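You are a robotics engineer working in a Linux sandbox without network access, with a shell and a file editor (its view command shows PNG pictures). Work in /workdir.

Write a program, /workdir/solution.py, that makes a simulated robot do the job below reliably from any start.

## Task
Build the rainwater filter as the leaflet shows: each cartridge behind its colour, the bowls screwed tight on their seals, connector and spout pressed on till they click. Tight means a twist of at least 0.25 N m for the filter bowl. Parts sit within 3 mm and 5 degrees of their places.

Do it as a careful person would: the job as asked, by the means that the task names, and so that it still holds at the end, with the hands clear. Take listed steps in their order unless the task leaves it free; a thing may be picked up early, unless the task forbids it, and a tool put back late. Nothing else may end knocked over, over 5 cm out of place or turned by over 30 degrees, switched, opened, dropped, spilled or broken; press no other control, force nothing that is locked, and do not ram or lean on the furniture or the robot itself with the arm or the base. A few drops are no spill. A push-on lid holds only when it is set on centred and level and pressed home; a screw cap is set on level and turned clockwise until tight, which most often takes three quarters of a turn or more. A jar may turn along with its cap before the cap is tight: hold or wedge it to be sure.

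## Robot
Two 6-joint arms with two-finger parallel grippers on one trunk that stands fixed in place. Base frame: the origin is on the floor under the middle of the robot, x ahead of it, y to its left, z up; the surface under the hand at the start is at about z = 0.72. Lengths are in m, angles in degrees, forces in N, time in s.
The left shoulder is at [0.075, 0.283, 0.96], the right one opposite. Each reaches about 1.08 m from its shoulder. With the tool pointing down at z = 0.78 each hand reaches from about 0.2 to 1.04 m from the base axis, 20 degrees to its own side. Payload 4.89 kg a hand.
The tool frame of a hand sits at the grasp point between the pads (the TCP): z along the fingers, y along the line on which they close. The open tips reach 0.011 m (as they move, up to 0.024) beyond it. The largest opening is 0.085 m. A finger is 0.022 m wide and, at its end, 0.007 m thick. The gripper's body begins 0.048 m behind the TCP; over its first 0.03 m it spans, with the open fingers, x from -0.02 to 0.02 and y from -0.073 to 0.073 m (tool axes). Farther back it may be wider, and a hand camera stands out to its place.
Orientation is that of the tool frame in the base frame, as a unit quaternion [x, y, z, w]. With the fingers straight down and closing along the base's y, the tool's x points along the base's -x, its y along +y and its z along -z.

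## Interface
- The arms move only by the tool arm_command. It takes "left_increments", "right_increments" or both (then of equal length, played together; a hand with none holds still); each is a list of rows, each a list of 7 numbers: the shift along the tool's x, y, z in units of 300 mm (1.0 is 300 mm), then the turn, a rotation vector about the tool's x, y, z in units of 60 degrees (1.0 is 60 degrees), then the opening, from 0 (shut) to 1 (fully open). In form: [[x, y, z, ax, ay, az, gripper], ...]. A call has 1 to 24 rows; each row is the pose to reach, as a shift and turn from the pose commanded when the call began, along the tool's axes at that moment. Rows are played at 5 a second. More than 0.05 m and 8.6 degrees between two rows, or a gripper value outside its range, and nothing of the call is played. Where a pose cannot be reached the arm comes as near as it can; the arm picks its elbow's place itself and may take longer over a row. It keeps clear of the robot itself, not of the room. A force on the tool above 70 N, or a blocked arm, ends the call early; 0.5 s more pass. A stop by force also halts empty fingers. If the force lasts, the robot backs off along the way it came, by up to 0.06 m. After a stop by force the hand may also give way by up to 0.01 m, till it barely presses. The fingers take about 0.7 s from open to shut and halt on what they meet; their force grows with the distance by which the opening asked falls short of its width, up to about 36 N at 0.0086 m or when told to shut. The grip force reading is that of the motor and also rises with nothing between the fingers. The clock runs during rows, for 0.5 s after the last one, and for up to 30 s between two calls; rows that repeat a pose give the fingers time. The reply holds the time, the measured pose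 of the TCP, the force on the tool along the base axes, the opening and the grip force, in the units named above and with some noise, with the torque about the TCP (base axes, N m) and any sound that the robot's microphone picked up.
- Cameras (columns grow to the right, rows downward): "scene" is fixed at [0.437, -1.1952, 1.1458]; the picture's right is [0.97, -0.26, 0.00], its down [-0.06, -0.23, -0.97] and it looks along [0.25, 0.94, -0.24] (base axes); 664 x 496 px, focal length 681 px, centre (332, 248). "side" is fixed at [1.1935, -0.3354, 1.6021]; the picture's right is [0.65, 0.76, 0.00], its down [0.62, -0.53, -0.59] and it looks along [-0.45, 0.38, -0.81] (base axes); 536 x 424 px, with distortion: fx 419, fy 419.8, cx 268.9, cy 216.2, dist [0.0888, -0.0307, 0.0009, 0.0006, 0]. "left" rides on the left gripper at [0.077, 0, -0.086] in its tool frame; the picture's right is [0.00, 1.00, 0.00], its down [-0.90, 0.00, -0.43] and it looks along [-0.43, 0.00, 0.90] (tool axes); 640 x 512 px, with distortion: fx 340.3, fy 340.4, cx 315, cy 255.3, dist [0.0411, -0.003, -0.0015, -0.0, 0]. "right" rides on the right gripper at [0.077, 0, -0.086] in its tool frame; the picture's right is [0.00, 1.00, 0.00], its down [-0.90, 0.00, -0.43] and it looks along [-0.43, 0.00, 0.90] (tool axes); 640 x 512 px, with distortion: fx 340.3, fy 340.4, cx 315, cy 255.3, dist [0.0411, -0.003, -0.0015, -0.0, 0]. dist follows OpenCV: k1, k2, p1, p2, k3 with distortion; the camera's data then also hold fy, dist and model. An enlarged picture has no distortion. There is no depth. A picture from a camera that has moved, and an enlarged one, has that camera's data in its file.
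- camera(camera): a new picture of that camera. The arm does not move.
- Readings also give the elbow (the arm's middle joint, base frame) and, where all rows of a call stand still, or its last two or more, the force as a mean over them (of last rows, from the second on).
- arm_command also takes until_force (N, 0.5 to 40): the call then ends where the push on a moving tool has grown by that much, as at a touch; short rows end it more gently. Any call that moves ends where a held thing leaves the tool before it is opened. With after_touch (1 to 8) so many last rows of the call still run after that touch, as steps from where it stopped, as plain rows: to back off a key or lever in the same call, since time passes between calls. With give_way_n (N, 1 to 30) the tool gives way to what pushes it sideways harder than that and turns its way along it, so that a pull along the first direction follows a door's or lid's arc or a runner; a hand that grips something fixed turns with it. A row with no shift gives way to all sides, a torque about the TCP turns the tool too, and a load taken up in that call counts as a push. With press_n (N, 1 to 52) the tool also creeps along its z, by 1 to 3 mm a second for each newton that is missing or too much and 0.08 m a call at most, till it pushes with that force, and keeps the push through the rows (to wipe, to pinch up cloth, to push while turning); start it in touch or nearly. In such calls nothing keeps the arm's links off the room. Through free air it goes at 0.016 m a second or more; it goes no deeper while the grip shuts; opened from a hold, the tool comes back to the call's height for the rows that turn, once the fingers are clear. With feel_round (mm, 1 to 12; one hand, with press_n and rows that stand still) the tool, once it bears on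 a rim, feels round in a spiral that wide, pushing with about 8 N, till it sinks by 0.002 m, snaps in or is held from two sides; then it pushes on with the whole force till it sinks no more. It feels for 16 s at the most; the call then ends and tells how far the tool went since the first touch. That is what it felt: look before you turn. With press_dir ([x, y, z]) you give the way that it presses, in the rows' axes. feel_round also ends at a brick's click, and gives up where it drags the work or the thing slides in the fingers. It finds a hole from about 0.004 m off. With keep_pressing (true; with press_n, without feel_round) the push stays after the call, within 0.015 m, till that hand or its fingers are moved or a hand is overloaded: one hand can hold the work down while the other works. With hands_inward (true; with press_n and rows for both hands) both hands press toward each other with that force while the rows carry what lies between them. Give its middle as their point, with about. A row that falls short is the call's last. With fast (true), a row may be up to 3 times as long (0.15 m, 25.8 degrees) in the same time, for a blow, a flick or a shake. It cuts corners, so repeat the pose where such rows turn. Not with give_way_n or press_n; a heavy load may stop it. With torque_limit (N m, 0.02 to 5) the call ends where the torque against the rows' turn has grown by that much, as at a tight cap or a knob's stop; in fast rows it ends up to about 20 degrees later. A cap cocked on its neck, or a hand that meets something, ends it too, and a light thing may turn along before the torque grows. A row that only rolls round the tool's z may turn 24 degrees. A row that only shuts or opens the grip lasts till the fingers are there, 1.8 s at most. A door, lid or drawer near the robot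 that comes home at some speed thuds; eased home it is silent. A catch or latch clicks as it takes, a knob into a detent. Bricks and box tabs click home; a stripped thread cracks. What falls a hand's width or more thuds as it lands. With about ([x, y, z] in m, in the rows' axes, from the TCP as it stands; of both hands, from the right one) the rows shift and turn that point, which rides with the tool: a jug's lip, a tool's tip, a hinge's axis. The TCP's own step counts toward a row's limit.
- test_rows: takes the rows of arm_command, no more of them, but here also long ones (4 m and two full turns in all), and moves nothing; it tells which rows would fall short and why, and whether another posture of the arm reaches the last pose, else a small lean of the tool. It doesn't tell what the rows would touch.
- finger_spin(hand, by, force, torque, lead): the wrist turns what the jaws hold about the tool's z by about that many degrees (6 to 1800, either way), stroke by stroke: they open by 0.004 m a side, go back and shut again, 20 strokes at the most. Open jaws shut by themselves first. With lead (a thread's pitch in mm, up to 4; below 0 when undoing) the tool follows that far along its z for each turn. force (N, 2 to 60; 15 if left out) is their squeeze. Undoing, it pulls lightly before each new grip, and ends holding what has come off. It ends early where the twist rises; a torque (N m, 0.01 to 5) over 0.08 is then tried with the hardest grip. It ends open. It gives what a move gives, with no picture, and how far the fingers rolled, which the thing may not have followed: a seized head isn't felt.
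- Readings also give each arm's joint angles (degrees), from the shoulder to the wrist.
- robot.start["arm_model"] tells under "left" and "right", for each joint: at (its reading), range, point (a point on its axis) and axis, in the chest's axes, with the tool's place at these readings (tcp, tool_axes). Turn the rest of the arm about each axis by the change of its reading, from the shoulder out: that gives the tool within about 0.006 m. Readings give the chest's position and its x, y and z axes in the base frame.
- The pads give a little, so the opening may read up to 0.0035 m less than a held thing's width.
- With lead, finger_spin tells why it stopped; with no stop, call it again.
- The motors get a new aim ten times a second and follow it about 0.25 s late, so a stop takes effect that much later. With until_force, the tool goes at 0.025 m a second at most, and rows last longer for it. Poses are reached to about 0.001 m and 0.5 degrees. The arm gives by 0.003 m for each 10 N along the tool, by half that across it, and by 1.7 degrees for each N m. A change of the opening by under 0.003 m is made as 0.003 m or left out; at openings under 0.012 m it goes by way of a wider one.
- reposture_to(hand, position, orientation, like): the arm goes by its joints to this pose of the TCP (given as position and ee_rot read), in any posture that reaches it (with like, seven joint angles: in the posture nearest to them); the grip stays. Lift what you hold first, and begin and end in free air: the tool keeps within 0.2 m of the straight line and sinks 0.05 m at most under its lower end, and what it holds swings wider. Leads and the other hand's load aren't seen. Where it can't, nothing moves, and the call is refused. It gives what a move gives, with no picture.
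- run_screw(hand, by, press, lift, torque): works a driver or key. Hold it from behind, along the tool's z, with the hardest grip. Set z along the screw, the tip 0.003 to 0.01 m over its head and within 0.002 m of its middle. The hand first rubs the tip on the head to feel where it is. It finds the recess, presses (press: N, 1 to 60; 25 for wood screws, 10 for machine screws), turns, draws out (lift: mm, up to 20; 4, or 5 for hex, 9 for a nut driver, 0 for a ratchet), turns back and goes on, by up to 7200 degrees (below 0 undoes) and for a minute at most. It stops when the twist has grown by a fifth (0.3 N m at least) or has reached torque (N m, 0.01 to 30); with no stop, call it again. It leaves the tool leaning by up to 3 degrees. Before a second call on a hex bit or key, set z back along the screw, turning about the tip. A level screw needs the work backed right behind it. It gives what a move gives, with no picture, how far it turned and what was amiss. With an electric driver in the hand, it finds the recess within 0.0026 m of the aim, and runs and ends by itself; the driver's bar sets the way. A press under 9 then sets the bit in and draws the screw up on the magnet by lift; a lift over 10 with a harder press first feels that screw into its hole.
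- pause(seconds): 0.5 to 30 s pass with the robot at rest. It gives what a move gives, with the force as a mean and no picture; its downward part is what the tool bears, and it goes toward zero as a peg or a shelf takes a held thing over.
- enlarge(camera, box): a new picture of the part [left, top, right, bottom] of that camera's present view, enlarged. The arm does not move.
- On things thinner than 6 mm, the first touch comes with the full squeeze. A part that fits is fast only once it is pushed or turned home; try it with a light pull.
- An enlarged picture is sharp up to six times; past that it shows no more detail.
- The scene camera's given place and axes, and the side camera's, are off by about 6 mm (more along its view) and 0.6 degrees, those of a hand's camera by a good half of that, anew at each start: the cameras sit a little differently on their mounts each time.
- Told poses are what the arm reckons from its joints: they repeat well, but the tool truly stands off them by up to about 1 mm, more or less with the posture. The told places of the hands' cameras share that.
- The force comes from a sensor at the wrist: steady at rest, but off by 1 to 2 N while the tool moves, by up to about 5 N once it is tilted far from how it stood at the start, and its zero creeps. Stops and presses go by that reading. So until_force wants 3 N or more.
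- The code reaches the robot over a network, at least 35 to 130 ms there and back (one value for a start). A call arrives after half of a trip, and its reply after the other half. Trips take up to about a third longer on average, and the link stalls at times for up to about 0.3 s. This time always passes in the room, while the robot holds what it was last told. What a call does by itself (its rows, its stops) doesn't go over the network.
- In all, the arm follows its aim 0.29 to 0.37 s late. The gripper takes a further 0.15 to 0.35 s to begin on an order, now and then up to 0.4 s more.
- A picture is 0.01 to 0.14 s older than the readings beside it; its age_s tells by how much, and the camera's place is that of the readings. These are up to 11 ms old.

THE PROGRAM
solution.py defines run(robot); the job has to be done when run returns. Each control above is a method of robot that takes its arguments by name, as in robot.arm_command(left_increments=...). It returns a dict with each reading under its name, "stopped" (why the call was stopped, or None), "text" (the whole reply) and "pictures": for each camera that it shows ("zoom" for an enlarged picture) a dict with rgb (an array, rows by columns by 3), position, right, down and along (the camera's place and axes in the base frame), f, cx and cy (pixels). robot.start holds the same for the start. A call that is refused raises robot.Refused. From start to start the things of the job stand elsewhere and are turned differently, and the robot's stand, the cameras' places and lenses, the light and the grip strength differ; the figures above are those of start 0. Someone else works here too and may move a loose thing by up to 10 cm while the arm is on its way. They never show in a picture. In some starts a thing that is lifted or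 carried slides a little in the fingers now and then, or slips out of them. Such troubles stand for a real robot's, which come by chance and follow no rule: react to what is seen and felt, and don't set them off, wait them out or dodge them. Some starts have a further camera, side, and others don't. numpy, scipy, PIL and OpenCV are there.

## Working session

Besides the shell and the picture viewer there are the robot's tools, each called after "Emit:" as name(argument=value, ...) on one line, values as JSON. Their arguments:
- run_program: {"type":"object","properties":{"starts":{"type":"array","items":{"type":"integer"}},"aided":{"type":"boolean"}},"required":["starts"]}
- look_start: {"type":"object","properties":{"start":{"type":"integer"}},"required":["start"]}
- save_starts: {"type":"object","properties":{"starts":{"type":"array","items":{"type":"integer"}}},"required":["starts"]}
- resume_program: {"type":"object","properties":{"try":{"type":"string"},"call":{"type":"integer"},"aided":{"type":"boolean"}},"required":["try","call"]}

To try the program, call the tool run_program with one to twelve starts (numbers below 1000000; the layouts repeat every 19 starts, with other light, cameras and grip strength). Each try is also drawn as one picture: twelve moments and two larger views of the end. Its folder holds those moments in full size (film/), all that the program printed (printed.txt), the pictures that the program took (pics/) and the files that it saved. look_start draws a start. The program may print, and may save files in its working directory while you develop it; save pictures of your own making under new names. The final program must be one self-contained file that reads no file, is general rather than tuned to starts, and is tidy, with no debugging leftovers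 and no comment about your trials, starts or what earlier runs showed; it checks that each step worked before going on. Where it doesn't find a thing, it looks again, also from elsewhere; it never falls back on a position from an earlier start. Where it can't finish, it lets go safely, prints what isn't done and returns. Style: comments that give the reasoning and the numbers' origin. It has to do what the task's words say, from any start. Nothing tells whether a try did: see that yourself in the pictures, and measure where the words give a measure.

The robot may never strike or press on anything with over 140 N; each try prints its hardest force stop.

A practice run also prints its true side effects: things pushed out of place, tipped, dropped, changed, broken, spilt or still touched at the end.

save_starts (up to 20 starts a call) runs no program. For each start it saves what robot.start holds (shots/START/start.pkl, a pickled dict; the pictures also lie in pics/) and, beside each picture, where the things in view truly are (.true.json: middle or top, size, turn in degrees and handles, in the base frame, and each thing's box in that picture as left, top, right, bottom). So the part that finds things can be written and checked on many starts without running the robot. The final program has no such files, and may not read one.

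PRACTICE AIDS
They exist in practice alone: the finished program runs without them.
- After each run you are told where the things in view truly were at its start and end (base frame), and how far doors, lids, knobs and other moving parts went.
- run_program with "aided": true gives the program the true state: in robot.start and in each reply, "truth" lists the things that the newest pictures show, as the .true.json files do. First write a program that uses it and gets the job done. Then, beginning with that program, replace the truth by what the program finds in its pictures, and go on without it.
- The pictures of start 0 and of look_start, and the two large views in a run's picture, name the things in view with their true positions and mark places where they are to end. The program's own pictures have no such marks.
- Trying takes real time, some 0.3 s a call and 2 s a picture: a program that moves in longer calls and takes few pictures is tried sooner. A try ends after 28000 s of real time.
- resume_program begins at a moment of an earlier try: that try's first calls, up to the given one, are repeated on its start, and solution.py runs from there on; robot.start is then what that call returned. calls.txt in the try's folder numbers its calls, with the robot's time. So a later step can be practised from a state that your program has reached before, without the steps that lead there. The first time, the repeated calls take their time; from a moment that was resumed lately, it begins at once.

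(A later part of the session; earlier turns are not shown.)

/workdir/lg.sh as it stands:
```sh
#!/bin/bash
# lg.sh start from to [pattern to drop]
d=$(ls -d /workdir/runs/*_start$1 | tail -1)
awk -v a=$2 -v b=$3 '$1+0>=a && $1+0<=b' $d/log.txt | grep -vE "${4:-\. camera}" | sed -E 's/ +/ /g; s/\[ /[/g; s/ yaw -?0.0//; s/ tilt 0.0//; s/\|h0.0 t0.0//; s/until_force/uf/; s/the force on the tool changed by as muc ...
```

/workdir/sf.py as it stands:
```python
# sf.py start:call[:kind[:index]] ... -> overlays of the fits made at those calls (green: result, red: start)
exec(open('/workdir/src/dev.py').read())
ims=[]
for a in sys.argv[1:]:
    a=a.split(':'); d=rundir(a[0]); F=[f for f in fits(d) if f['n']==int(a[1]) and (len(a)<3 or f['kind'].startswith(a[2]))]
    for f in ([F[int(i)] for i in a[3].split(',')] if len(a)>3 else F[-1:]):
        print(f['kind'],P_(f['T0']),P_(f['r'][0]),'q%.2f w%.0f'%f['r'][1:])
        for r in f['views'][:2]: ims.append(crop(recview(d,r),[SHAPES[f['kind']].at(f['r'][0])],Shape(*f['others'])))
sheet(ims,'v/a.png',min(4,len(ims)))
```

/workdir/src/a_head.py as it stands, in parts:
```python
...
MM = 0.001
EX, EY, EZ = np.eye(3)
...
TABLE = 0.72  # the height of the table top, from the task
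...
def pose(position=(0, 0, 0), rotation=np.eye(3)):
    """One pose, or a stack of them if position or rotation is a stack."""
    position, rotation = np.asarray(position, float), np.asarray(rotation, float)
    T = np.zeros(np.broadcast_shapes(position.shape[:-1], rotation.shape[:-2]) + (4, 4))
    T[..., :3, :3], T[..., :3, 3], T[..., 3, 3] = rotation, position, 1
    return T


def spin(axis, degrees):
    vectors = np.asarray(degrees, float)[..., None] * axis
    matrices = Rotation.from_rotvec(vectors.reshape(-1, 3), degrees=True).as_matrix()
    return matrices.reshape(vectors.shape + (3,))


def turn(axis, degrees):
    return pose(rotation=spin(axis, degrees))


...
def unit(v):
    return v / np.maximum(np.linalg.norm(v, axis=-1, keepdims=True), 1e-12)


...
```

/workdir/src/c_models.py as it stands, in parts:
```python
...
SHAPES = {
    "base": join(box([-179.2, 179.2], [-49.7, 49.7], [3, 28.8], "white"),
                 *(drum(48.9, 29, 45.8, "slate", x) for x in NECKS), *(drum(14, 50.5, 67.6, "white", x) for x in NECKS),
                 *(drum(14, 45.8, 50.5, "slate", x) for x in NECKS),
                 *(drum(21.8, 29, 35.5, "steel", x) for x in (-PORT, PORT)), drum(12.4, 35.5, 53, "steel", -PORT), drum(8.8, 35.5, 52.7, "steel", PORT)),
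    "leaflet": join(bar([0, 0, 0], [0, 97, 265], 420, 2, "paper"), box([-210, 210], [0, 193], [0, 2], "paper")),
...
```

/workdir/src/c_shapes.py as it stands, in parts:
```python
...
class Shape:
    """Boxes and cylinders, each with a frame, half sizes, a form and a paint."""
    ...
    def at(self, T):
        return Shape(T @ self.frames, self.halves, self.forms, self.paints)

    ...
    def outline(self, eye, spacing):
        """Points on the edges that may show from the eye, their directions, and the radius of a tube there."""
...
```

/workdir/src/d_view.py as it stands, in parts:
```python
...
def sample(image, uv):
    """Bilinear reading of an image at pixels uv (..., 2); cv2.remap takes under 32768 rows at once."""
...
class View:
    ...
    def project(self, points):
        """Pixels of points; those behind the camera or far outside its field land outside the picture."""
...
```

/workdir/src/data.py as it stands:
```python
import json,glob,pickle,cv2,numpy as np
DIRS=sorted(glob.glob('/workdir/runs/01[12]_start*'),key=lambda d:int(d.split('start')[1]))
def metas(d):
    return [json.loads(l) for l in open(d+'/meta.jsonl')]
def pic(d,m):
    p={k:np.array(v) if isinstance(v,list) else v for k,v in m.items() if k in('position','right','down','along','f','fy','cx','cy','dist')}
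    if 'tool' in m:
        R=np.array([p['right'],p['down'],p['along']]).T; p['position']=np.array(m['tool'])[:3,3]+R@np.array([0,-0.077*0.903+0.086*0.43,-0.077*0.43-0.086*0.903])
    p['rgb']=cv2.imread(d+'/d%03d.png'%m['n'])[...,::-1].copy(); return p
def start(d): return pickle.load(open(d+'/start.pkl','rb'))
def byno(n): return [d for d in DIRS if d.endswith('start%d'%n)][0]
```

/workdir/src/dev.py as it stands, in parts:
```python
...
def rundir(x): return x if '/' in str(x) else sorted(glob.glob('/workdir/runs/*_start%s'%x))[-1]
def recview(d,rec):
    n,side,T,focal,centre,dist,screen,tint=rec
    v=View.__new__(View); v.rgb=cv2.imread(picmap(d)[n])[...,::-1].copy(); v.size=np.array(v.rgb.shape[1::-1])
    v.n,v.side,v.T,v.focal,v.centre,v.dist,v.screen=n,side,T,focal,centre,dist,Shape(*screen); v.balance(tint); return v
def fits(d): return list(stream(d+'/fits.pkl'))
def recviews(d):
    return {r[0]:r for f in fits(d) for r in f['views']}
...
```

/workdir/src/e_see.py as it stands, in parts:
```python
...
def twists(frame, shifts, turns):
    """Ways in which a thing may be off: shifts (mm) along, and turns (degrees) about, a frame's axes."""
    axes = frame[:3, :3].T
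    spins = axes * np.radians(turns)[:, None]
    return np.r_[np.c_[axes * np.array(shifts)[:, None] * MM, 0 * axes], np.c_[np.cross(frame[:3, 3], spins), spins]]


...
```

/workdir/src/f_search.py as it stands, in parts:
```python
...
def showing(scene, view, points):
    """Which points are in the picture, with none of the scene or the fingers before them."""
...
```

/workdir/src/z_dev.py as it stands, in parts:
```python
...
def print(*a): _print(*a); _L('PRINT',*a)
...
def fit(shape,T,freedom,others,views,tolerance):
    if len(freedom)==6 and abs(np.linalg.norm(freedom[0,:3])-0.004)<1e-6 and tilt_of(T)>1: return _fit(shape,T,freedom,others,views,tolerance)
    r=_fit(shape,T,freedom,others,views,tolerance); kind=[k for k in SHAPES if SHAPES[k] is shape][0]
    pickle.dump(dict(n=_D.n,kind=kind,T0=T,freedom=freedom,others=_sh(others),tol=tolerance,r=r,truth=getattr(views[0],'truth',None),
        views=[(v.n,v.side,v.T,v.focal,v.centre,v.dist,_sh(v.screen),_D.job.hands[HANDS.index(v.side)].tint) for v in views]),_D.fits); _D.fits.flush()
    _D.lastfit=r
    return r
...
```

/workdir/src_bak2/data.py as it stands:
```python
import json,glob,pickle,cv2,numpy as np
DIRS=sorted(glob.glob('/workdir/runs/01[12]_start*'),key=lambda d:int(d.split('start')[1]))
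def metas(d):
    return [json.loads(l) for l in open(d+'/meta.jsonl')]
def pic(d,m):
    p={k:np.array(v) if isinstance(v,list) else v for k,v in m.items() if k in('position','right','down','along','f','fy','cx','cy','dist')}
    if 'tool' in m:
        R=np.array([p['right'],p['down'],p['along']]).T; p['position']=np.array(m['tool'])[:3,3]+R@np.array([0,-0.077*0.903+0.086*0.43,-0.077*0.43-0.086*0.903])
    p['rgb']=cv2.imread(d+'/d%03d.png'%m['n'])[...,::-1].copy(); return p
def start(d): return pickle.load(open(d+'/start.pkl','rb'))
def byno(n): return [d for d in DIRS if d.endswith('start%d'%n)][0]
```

View /workdir/v/a.png

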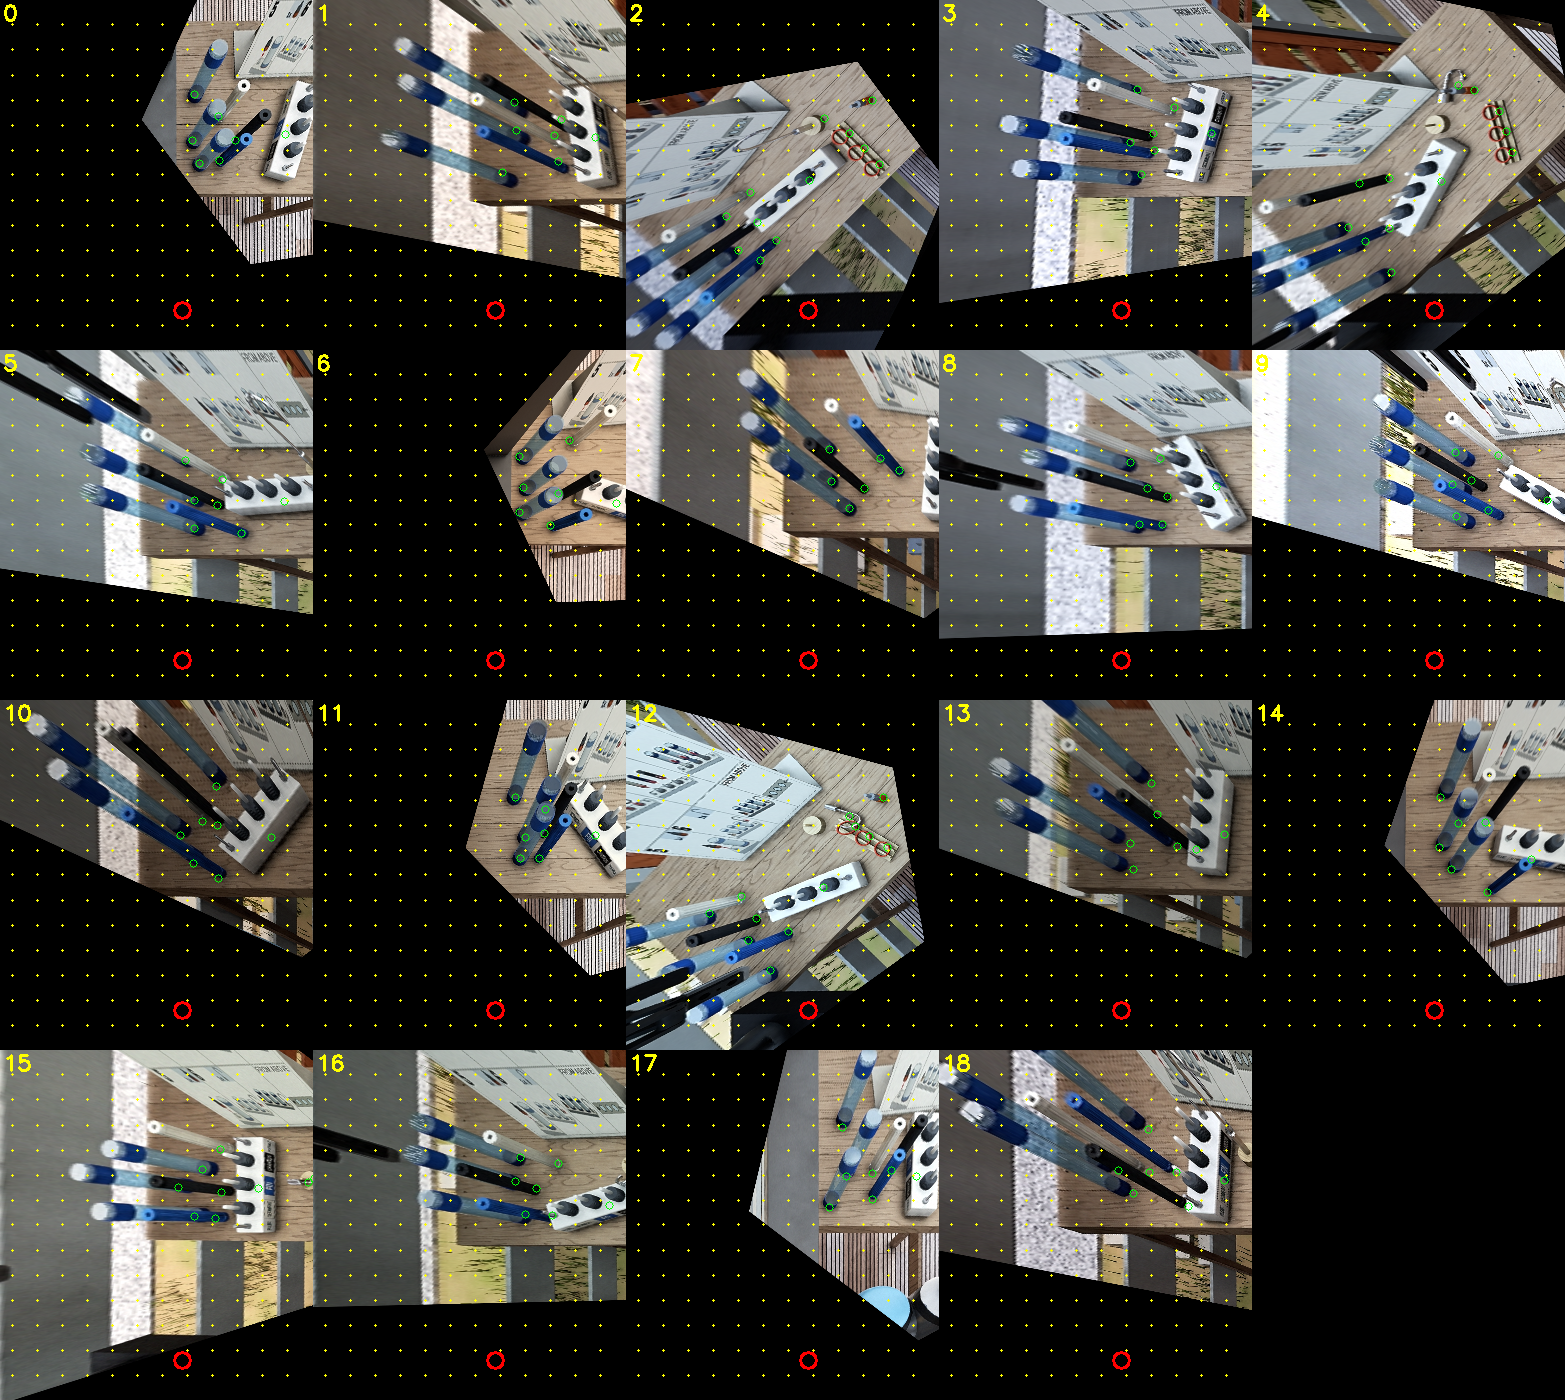

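```bash
cd /workdir; grep -l "leant" runs/*/log.txt; grep -h -oE "\| [a-z][^|]*$|  [a-z][a-z ]+[^|]*" runs/02[345]*/log.txt | grep -E "leant|touch|bump|brush|scrap|heard" | sed -E 's/[0-9.]+/N/g' | sort | uniq -c | sort -rn | head; W=200 ./lg.sh 197 425 466 'camera|enlarge| \. [lr] ' | head -50
```

```text
runs/025_start197/log.txt
     21   heard: snap
      3   the left forearm leant on something, up to N N 
      3   heard: thud 
      2   heard: snap 
 427 835 refine spout [427] rating 0.55 moved [0.2 -0. 0. ] (922.3 -266.1 732.0|h90.5 t0.0) err [0.1 0.1 -0.1] yaw 0.5
 427 835 refine spout [427] rating 0.55 moved [0.2 -0.1 0. ] (922.3 -266.1 732.0|h90.5 t0.0) err [0.1 0.1 -0.1] yaw 0.5
 427 835 refine spout [427, 424] rating 0.54 moved [-0. 0.1 0. ] (922.2 -266.0 732.0|h90.5 t0.0) err [0. 0.2 -0.1] yaw 0.5
 429 837 refine spout [429] rating 0.54 moved [-0.2 0.1 0. ] (922.1 -266.0 732.0|h90.4 t0.0) err [-0.1 0.2 -0.1] yaw 0.4
 429 837 refine spout [429] rating 0.54 moved [-0.2 0.1 0. ] (922.1 -266.0 732.0|h90.5 t0.0) err [-0.1 0.2 -0.1] yaw 0.5
 429 837 refine spout [429, 427, 424] rating 0.54 moved [0.1 -0.1 0. ] (922.2 -266.0 732.0|h90.5 t0.0) err [-0.1 0.2 -0.1] yaw 0.5
 437 850 refine base [437] rating 0.00 moved [0.5 -0.1 0.2] (794.8 -125.8 720.0|h-5.2 t0.0) err [-0.2 0.2 1.3] yaw -0.2
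 437 850 refine base [437] rating 0.00 moved [0.5 -0.1 0.2] (794.9 -125.8 720.0|h-5.3 t0.0) err [-0.1 0.2 1.3] yaw -0.3
 437 850 PRINT spout: the base is not where it was
 440 854 hold spout q0.48 w196 moved [-0. 0.2 0.3] (921.9 -266.1 772.0|h90.3 t0.3) err [0.2 0.1 -0.1] yaw 0.3 tilt 1.0
 450 870 seek base
 454 879 refine base [452, 454] rating 0.29 moved [7.5 3.4 -0.9] (753.9 -122.3 719.1|h175.0 t0.0) err [-41.1 3.7 0.4] yaw 180.0
 454 879 refine base [452, 454] rating 0.31 moved [7.5 1.8 -0.8] (681.9 -115.9 719.2|h174.9 t0.0) err [-113.1 10.1 0.5] yaw 179.9
 454 879 refine base [452, 454] rating 0.35 moved [-0.6 -2.3 -0.8] (817.7 -127.9 719.2|h175.0 t0.0) err [22.7 -1.9 0.5] yaw 180.0
 454 879 find base False (794.3 -125.7 719.8|h-4.9 t0.0) 
 456 883 refine base [452, 454, 456] rating 0.35 moved [4. -3.4 -0.8] (742.4 -121.1 719.2|h175.0 t0.0) err [-52.6 4.9 0.5] yaw 180.0
 456 883 refine base [452, 456, 454] rating 0.32 moved [-2.6 3.5 -0.8] (663.8 -114.2 719.2|h175.0 t0.0) err [-131.2 11.8 0.5] yaw 180.0
 456 883 refine base [452, 456, 454] rating 0.42 moved [-0.5 -2. -0.8] (817.8 -127.7 719.2|h175.0 t0.0) err [22.8 -1.7 0.5] yaw -180.0
 456 883 find base False (794.3 -125.7 719.8|h-4.9 t0.0) 
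 458 889 refine base [458, 454, 452, 456] rating 0.35 moved [-3. 5.3 -1.2] (823.3 -128.4 718.8|h175.0 t0.0) err [28.3 -2.4 0.1] yaw 180.0
 458 889 refine base [458, 452, 456, 454] rating 0.30 moved [-1. 4.1 -1.2] (745.4 -121.5 718.8|h175.0 t0.0) err [-49.6 4.5 0.1] yaw 180.0
 458 889 refine base [458, 452, 454, 456] rating 0.32 moved [9. 1.6 -1.1] (683.4 -116.1 718.9|h174.9 t0.0) err [-111.6 9.9 0.2] yaw 179.9
 458 889 find base False (794.3 -125.7 719.8|h-4.9 t0.0) 
 461 899 refine base [461, 458, 452, 454] rating 0.27 moved [1.7 -3.2 -1.4] (828.0 -128.9 718.6|h175.0 t0.0) err [33. -2.9 -0.1] yaw 180.0
 461 899 refine base [461, 452, 456, 458] rating 0.29 moved [2.7 -4.7 -1.1] (757.1 -122.3 718.9|h175.0 t0.0) err [-37.9 3.7 0.2] yaw 180.0
 461 899 refine base [461, 458, 452, 454] rating 0.29 moved [8.3 1.6 -1.3] (682.6 -116.1 718.7|h175.0 t0.0) err [-112.4 9.9 0. ] yaw 180.0
 461 899 find base False (794.3 -125.7 719.8|h-4.9 t0.0) 
 463 906 refine base [461, 458, 452, 454] rating 0.28 moved [-1.9 1.7 -1.4] (824.1 -128.6 718.6|h175.0 t0.0) err [29.1 -2.6 -0.1] yaw 180.0
 463 906 refine base [463, 458, 461, 456] rating 0.11 moved [4.5 4.8 0. ] (518.5 -173.5 720.0|h93.9 t0.0) err [-276.5 -47.5 1.3] yaw 98.9
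 463 906 refine base [461, 452, 458, 463] rating 0.27 moved [-1.9 -0.2 -1.2] (760.1 -122.5 718.8|h175.0 t0.0) err [-34.9 3.5 0.1] yaw 180.0
 463 906 find base False (794.3 -125.7 719.8|h-4.9 t0.0) 
 465 912 refine base [461, 458, 452, 465] rating 0.25 moved [1.6 -1.7 -1.4] (827.2 -128.6 718.6|h174.9 t0.0) err [32.2 -2.6 -0.1] yaw 179.9
 465 912 refine base [463, 465, 456, 461] rating 0.13 moved [-1.3 0.7 0. ] (496.3 -238.2 720.0|h118.9 t0.0) err [-298.7 -112.2 1.3] yaw 123.9
 465 912 refine base [461, 458, 465, 452] rating 0.24 moved [1.1 -2.2 -1.1] (922.7 -137.1 718.9|h174.9 t0.0) err [127.7 -11.1 0.2] yaw 179.9
 465 912 find base False (794.3 -125.7 719.8|h-4.9 t0.0) 
 465 912 PRINT the base is not to be seen
 465 912 PLAN spout (922.1 -266.0 732.0|h90.4 t0.0) right cost 233 grip (-2.2 0.0 94.0|h-0.0 t172.0) way slide (949.8 -139.1 754.8|h-4.9 t0.0)
```

```bash
cd /workdir; cat src/f_search.py; sed -n 1,20p src/c_models.py; sed -n 28,63p src/c_models.py; python3 sf.py 197:437:base; grep -h -E "seek|not where|has been moved" runs/0[12]*/log.txt | sed -E 's/^ *[0-9]+ +[0-9]+ +//' | sort | uniq -c | sort -rn
```

```text
# ---------------------------------------------------------------------------------------------
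# Finding a thing: where do all the pictures show its colours, and not round about?
# ---------------------------------------------------------------------------------------------

def likeness(colours, paints):
    """How well (0 to 1) each colour fits one of the paints rather than the wood, in any shade and at any camera's saturation."""
    fits = []
    for up, side, red, blue, spread in PALETTE[[0, *np.unique(paints)]].astype(np.float32):
        shade = np.maximum(np.maximum(colours[..., 0] - up, side - colours[..., 0]) - 0.2, 0)
        scale = np.clip((colours[..., 1] * red + colours[..., 2] * blue) / (red ** 2 + blue ** 2 + 1e-6), 0.65, 1.25)
        miss = ((colours[..., 1] - scale * red) ** 2 + (colours[..., 2] - scale * blue) ** 2) / spread ** 2 + (shade / 0.2) ** 2
        fits.append(np.exp(-miss / 2))
    best = np.max(fits[1:], axis=0)
    return 1.2 * best / (best + fits[0] + 0.2)


def evidence(view, paints, known):
    """An image of the likeness to the paints, and of where that tells nothing: on the hand and on known things of like paint."""
    alike = likeness(PALETTE[:, [0, 2, 3]], paints) > 0.3
    masks = join(view.screen, known[alike[known.paints] | (known.forms >= Shape.TUBE)])
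    coarse = view.size // 8
    pixels = (grid(range(coarse[1]), range(coarse[0]))[:, ::-1] + 0.5) * view.size / coarse
    hidden = np.isfinite(masks.cast(view.eye, view.rays(pixels) @ view.T[:3, :3].T)[0]).reshape(coarse[::-1])
    free = (cv2.resize(np.float32(hidden), tuple(view.size)) < 0.05).astype(np.float32)
    return np.dstack([likeness(view.colours, paints) * free, free])


def candidates(shape, stances, known, views, centre, radius):
    """The likeliest poses within the radius, best first. Each stance is a pose at the origin, with its possible headings."""
    images = [evidence(view, shape.paints[shape.paints != HOLE], known) for view in views]
    cell = np.clip(np.sort(shape.halves, axis=1)[:, 1].max() / 6, 2.5 * MM, 8 * MM)
    size = np.linalg.norm(shape.skin(0.02), axis=1).max() + 6 * cell
    side, patch = (cell * np.arange(-int(r / cell), int(r / cell) + 1) for r in (radius + size, size))
    cells, near = (np.stack([*np.meshgrid(a, a), np.zeros((len(a), len(a)))], -1) for a in (side, patch))
    cells[..., :2] += centre[:2]
    found = []
    for stance, headings in stances:
        heights = shape.at(stance).skin(0.01)[:, 2]
        count = int(min(4, np.ptp(heights) / 0.025 + 1))
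        layers = np.quantile(heights, (np.arange(count) + 0.5) / count)
        hulls, kernels = [], []
        for z in layers:
            total = np.zeros(cells.shape[:2] + (2,), np.float32)
            for view, image in zip(views, images):
                uv = view.project(cells + z * EZ)
                total += sample(image, uv) * view.inside(uv)[..., None]
            hulls.append((total[..., 0] / (total[..., 1] + 0.3)) ** 2)  # squared, to favour what every view agrees on
            distance = shape.at(stance).distances(near.reshape(-1, 3) + z * EZ).min(0).reshape(near.shape[:2])
            kernels.append(np.float32(np.dstack([distance < cell / 3, (distance > 2 * cell) & (distance < 5 * cell)])))
        best, best_heading = np.full(cells.shape[:2], -1.0), np.zeros(cells.shape[:2])
        for angle in headings:
            matrix = cv2.getRotationMatrix2D((len(patch) // 2,) * 2, -float(angle), 1)
            turned = (cv2.warpAffine(kernel, matrix, kernel.shape[:2]) for kernel in kernels)
            score = np.mean([cv2.filter2D(hull, -1, k[..., 0] / (k[..., 0].sum() + 1e-3) - k[..., 1] / (k[..., 1].sum() + 1e-3))
                             for hull, k in zip(hulls, turned)], axis=0)
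            best_heading[score > best] = angle
            best = np.maximum(best, score)
        best[np.linalg.norm(cells[..., :2] - centre[:2], axis=-1) > radius] = -1
        for row, column in np.argwhere((best == cv2.dilate(best, np.ones((9, 9)))) & (best > 0.02)):
            found.append((best[row, column], pose(cells[row, column]) @ turn(EZ, best_heading[row, column]) @ stance))
    return sorted(found, key=lambda item: -item[0])


def showing(scene, view, points):
    """Which points are in the picture, with none of the scene or the fingers before them."""
    seen = view.inside(view.project(points), 6)
    if seen.any():
        depth = render(join(scene, view.screen), view.eye, points[seen])[1]
        seen[seen] = depth > np.linalg.norm(points[seen] - view.eye, axis=1) - 2 * MM
    return seen


def agreement(shape, others, views):
    """How well (0 to 1) the pictures show a shape's paints where it should be seen, and how many points tell so."""
    points = shape.skin(0.008)[:300]
    paints = shape.paints[shape.paints != HOLE]
    values = np.concatenate([likeness(sample(view.colours, view.project(points)), paints)[showing(join(shape, others), view, points)]
                             for view in views])
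    usual = 0.6 if CHROME in paints else 1  # chrome mirrors the wood over much of its surface
    return min(1, values.sum() / max(len(values), 1) / usual), len(values)


# Colours as natural logarithms of their ratio to the table's wood, which cancels light and colour cast:
# brightness facing up, brightness facing sideways, red over green, blue over green, spread of these two.
PAINTS = dict(
    wood=(0, -0.5, 0, 0, 0.03), pale=(0.29, -0.5, -0.06, 0.01, 0.025), board=(0.1, -0.6, -0.045, -0.04, 0.025),
    paper=(0.3, 0.3, -0.13, 0.13, 0.04),
    white=(0.55, -0.05, -0.13, 0.13, 0.05), steel=(0.75, 0.1, -0.14, 0.16, 0.05), chrome=(0.5, -0.25, -0.12, 0.15, 0.06),
    grey=(-0.3, -0.8, -0.15, 0.2, 0.07), slate=(-0.36, -1.0, -0.23, 0.24, 0.06), black=(-1.15, -1.9, -0.16, 0.22, 0.15),
    hole=(-2.3, -2.3, -0.16, 0.2, 0.2), hand=(-1.9, -1.9, -0.1, 0.15, 0.15), clear=(0.07, -0.34, -0.28, 0.24, 0.08),
    blue=(-0.1, -1.15, -0.85, 0.73, 0.25), navy=(-0.7, -1.0, -0.8, 0.85, 0.3),
    red=(-0.45, -0.8, 0.85, -0.12, 0.3), orange=(-0.5, -0.9, 0.7, -0.95, 0.35))
NECKS = (-90, 0, 90)
PORT = 156


def cartridge_shape(paint):
    return join(drum(39.2, 0, 99.5, paint), drum(15, 99.5, 99.6, "hole"), drum(15, -0.1, 0, "hole"))


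SHAPES = {
    "base": join(box([-179.2, 179.2], [-49.7, 49.7], [3, 28.8], "white"),
                 *(drum(48.9, 29, 45.8, "slate", x) for x in NECKS), *(drum(14, 50.5, 67.6, "white", x) for x in NECKS),
                 *(drum(14, 45.8, 50.5, "slate", x) for x in NECKS),
                 *(drum(21.8, 29, 35.5, "steel", x) for x in (-PORT, PORT)), drum(12.4, 35.5, 53, "steel", -PORT), drum(8.8, 35.5, 52.7, "steel", PORT)),
    "leaflet": join(bar([0, 0, 0], [0, 97, 265], 420, 2, "paper"), box([-210, 210], [0, 193], [0, 2], "paper")),
    "rest": join(box([-125, 125], [-35, 35], [0, 5], "board"), *(box([-125, 125], [11 * s, 17 * s], [5, 13], "pale") for s in (-1, 1))),
    "stand": join(drum(72, 0, 11.8, "board"), drum(72, 11.8, 12, "pale"), drum(9.5, 12, 29.5, "board")),
    "seal": ring(59.4, 4.4, 4.5, "red"),
    "white cartridge": cartridge_shape("white"),
    "blue cartridge": cartridge_shape("blue"),
    "black cartridge": cartridge_shape("black"),
    "bowl": join(drum(58.4, 0, 13, "navy"), drum(55.4, 13, 92, "clear"), drum(58.4, 92, 112.4, "navy"), drum(52.8, 112.4, 119, "clear")),
    "connector": join(drum(29.8, 2.4, 21.5, "orange"), drum(25.2, 21.5, 39.4, "grey"), drum(12, 39.4, 56.3, "grey")),
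    "spout": spout_shape(),
}


def tip_reach(width):
    """How far the fingertips stand beyond the TCP: they swing on links of 57 mm, from 11 mm when open to 24."""
    return (np.sqrt(57.15 ** 2 - (width / MM / 2 - 4.9) ** 2) - 32) * MM


def gripper_shape(width):
    half, tip = width / MM / 2, tip_reach(width) / MM
    outer = np.array([55 + 7 * half / 42.5, -63 - 24 * half / 42.5])
    parts = [box([-19, 19], [-20, 20], [-97, -48], "hand"), box([-30, 30], [-37, 37], [-97, -72], "hand"), drum(78, -150, -97, "hand"),
             box([-55, -37], [-18, 18], [-122, -80], "hand")]
    for s in (-1, 1):
        parts += [box([-11, 11], [s * half, s * (half + 7)], [tip - 38, tip], "hand"),
                  box([-8, 8], [s * (half + 7), s * (half + 13)], [tip - 38, tip - 6], "hand"),
                  bar([0, s * (half + 7), tip - 44], [0, s * (half + 30), tip - 51], 27, 13, "hand"),
                  bar([0, s * (half + 7.8), tip - 39], [0, s * 12.7, -77], 39, 12, "hand"),
                  bar([0, s * (half + 25.7), tip - 48], [0, s * outer[0], outer[1]], 27, 12, "hand"),
                  bar([0, s * outer[0], outer[1]], [0, s * 30, -83], 27, 14, "hand")]
    return join(*parts)
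base (794.3 -125.7 720.0|h-4.9 t0.0) (794.9 -125.8 720.0|h-5.3 t0.0) q0.73 w11
     49 seek spout
      8 PRINT spout: the spout is not where it was
      6 seek seal
      6 seek bowl
      5 PRINT connector: something has been moved
      1 seek base
      1 PRINT spout: the base is not where it was
```

View /workdir/v/a.png

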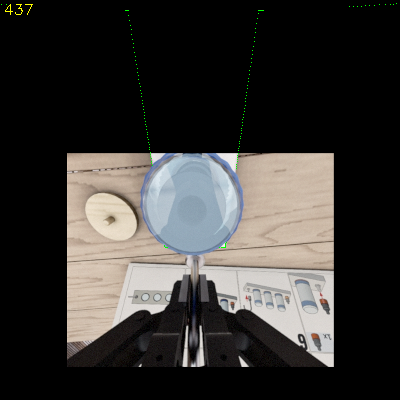

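```bash
cd /workdir; cat > /tmp/h3.py <<'E'
exec(open('/workdir/src/dev.py').read())
import re
sh=SHAPES['spout']; print(len(sh),sh.forms)
def score(T,v,others,mode,e=0.7):
    P,t,r=sh[6:].at(T).outline(v.eye,0.002); side=unit(np.cross(t,P-v.eye)); ok=showing(others,v,P)
    cuts=P[:,None,None]+side[:,None,None]*(r[:,None,None]*np.array([-1,1])[:,None]+np.array([-e,e])*MM)[...,None]
    s=sample(v.tones,v.project(cuts)); g=np.linalg.norm(s[:,:,0]-s[:,:,1],axis=-1)
    g=np.minimum(g,0.5)
    return ({0:g.mean(1),1:np.sqrt(g.prod(1)),2:g.min(1)}[mode]*ok).sum()/(ok.sum()+5)
for s in (192,193,196,197,203,206):
    d=rundir(s); F=fits(d); R=recviews(d); log=open(d+'/log.txt').read()
    n=int(re.findall(r'(\d+) +\d+ PLAN spout.*way twist',log)[-1])
    f=[f for f in F if f['n']==n and f['kind']=='spout'][0]; v=recview(d,R[n]); others=Shape(*f['others'])
    t=[t for t in f['truth'] if 'swivel' in t['name']][0]
    T0=pose([*f['T0'][:2,3],TABLE+0.0365],spin(EZ,t['yaw']))
    T,q,w=fit(sh[:5],T0,twists(T0,(1.5,1.5,0.7),(0,0,0)),others,[v],3*MM); print(s,(T[:3,3]-T0[:3,3])*1e3,'q%.2f'%q)
    A=np.arange(-40,40.1,0.5)
    for mode,e in ((0,.7),(1,.7),(2,.7),(1,1.0),(1,0.5)):
        sc=np.array([score(T@turn(EZ,a),v,others,mode,e) for a in A]); b=A[sc.argmax()]; print('   ',mode,e,b,'peak %.2f next %.2f'%(sc.max(),sc[abs(A-b)>3].max()))
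E
python3 /tmp/h3.py
```

```text
14 [1 1 1 1 2 2 2 2 2 2 2 2 2 2]
192 [ 0.16 -0.01 -0.01] q0.57
    0 0.7 -0.5 peak 0.29 next 0.23
    1 0.7 -0.5 peak 0.28 next 0.18
    2 0.7 -0.5 peak 0.23 next 0.13
    1 1.0 -0.5 peak 0.35 next 0.22
    1 0.5 -0.5 peak 0.20 next 0.14
193 [ 0.03  0.21 -0.02] q0.40
    0 0.7 -1.0 peak 0.33 next 0.22
    1 0.7 -1.0 peak 0.30 next 0.19
    2 0.7 -0.5 peak 0.22 next 0.15
    1 1.0 -0.5 peak 0.35 next 0.27
    1 0.5 -1.0 peak 0.24 next 0.15
196 [-0.32 -0.27 -0.08] q0.57
    0 0.7 0.0 peak 0.25 next 0.21
    1 0.7 -0.5 peak 0.21 next 0.17
    2 0.7 -0.5 peak 0.13 next 0.12
    1 1.0 -0.5 peak 0.28 next 0.21
    1 0.5 0.0 peak 0.15 next 0.14
197 [-0.28  0.44 -0.04] q0.43
    0 0.7 -1.0 peak 0.25 next 0.19
    1 0.7 -1.0 peak 0.24 next 0.16
    2 0.7 -1.0 peak 0.20 next 0.12
    1 1.0 -1.0 peak 0.30 next 0.21
    1 0.5 -1.0 peak 0.18 next 0.13
203 [-0.26  0.04 -0.01] q0.42
    0 0.7 0.5 peak 0.30 next 0.23
    1 0.7 0.5 peak 0.26 next 0.19
    2 0.7 0.5 peak 0.20 next 0.14
    1 1.0 0.5 peak 0.30 next 0.23
    1 0.5 0.5 peak 0.21 next 0.14
206 [0.34 0.58 0.03] q0.61
    0 0.7 0.0 peak 0.24 next 0.22
    1 0.7 0.5 peak 0.22 next 0.18
    2 0.7 0.5 peak 0.16 next 0.12
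    1 1.0 0.0 peak 0.27 next 0.21
    1 0.5 0.5 peak 0.17 next 0.15
```

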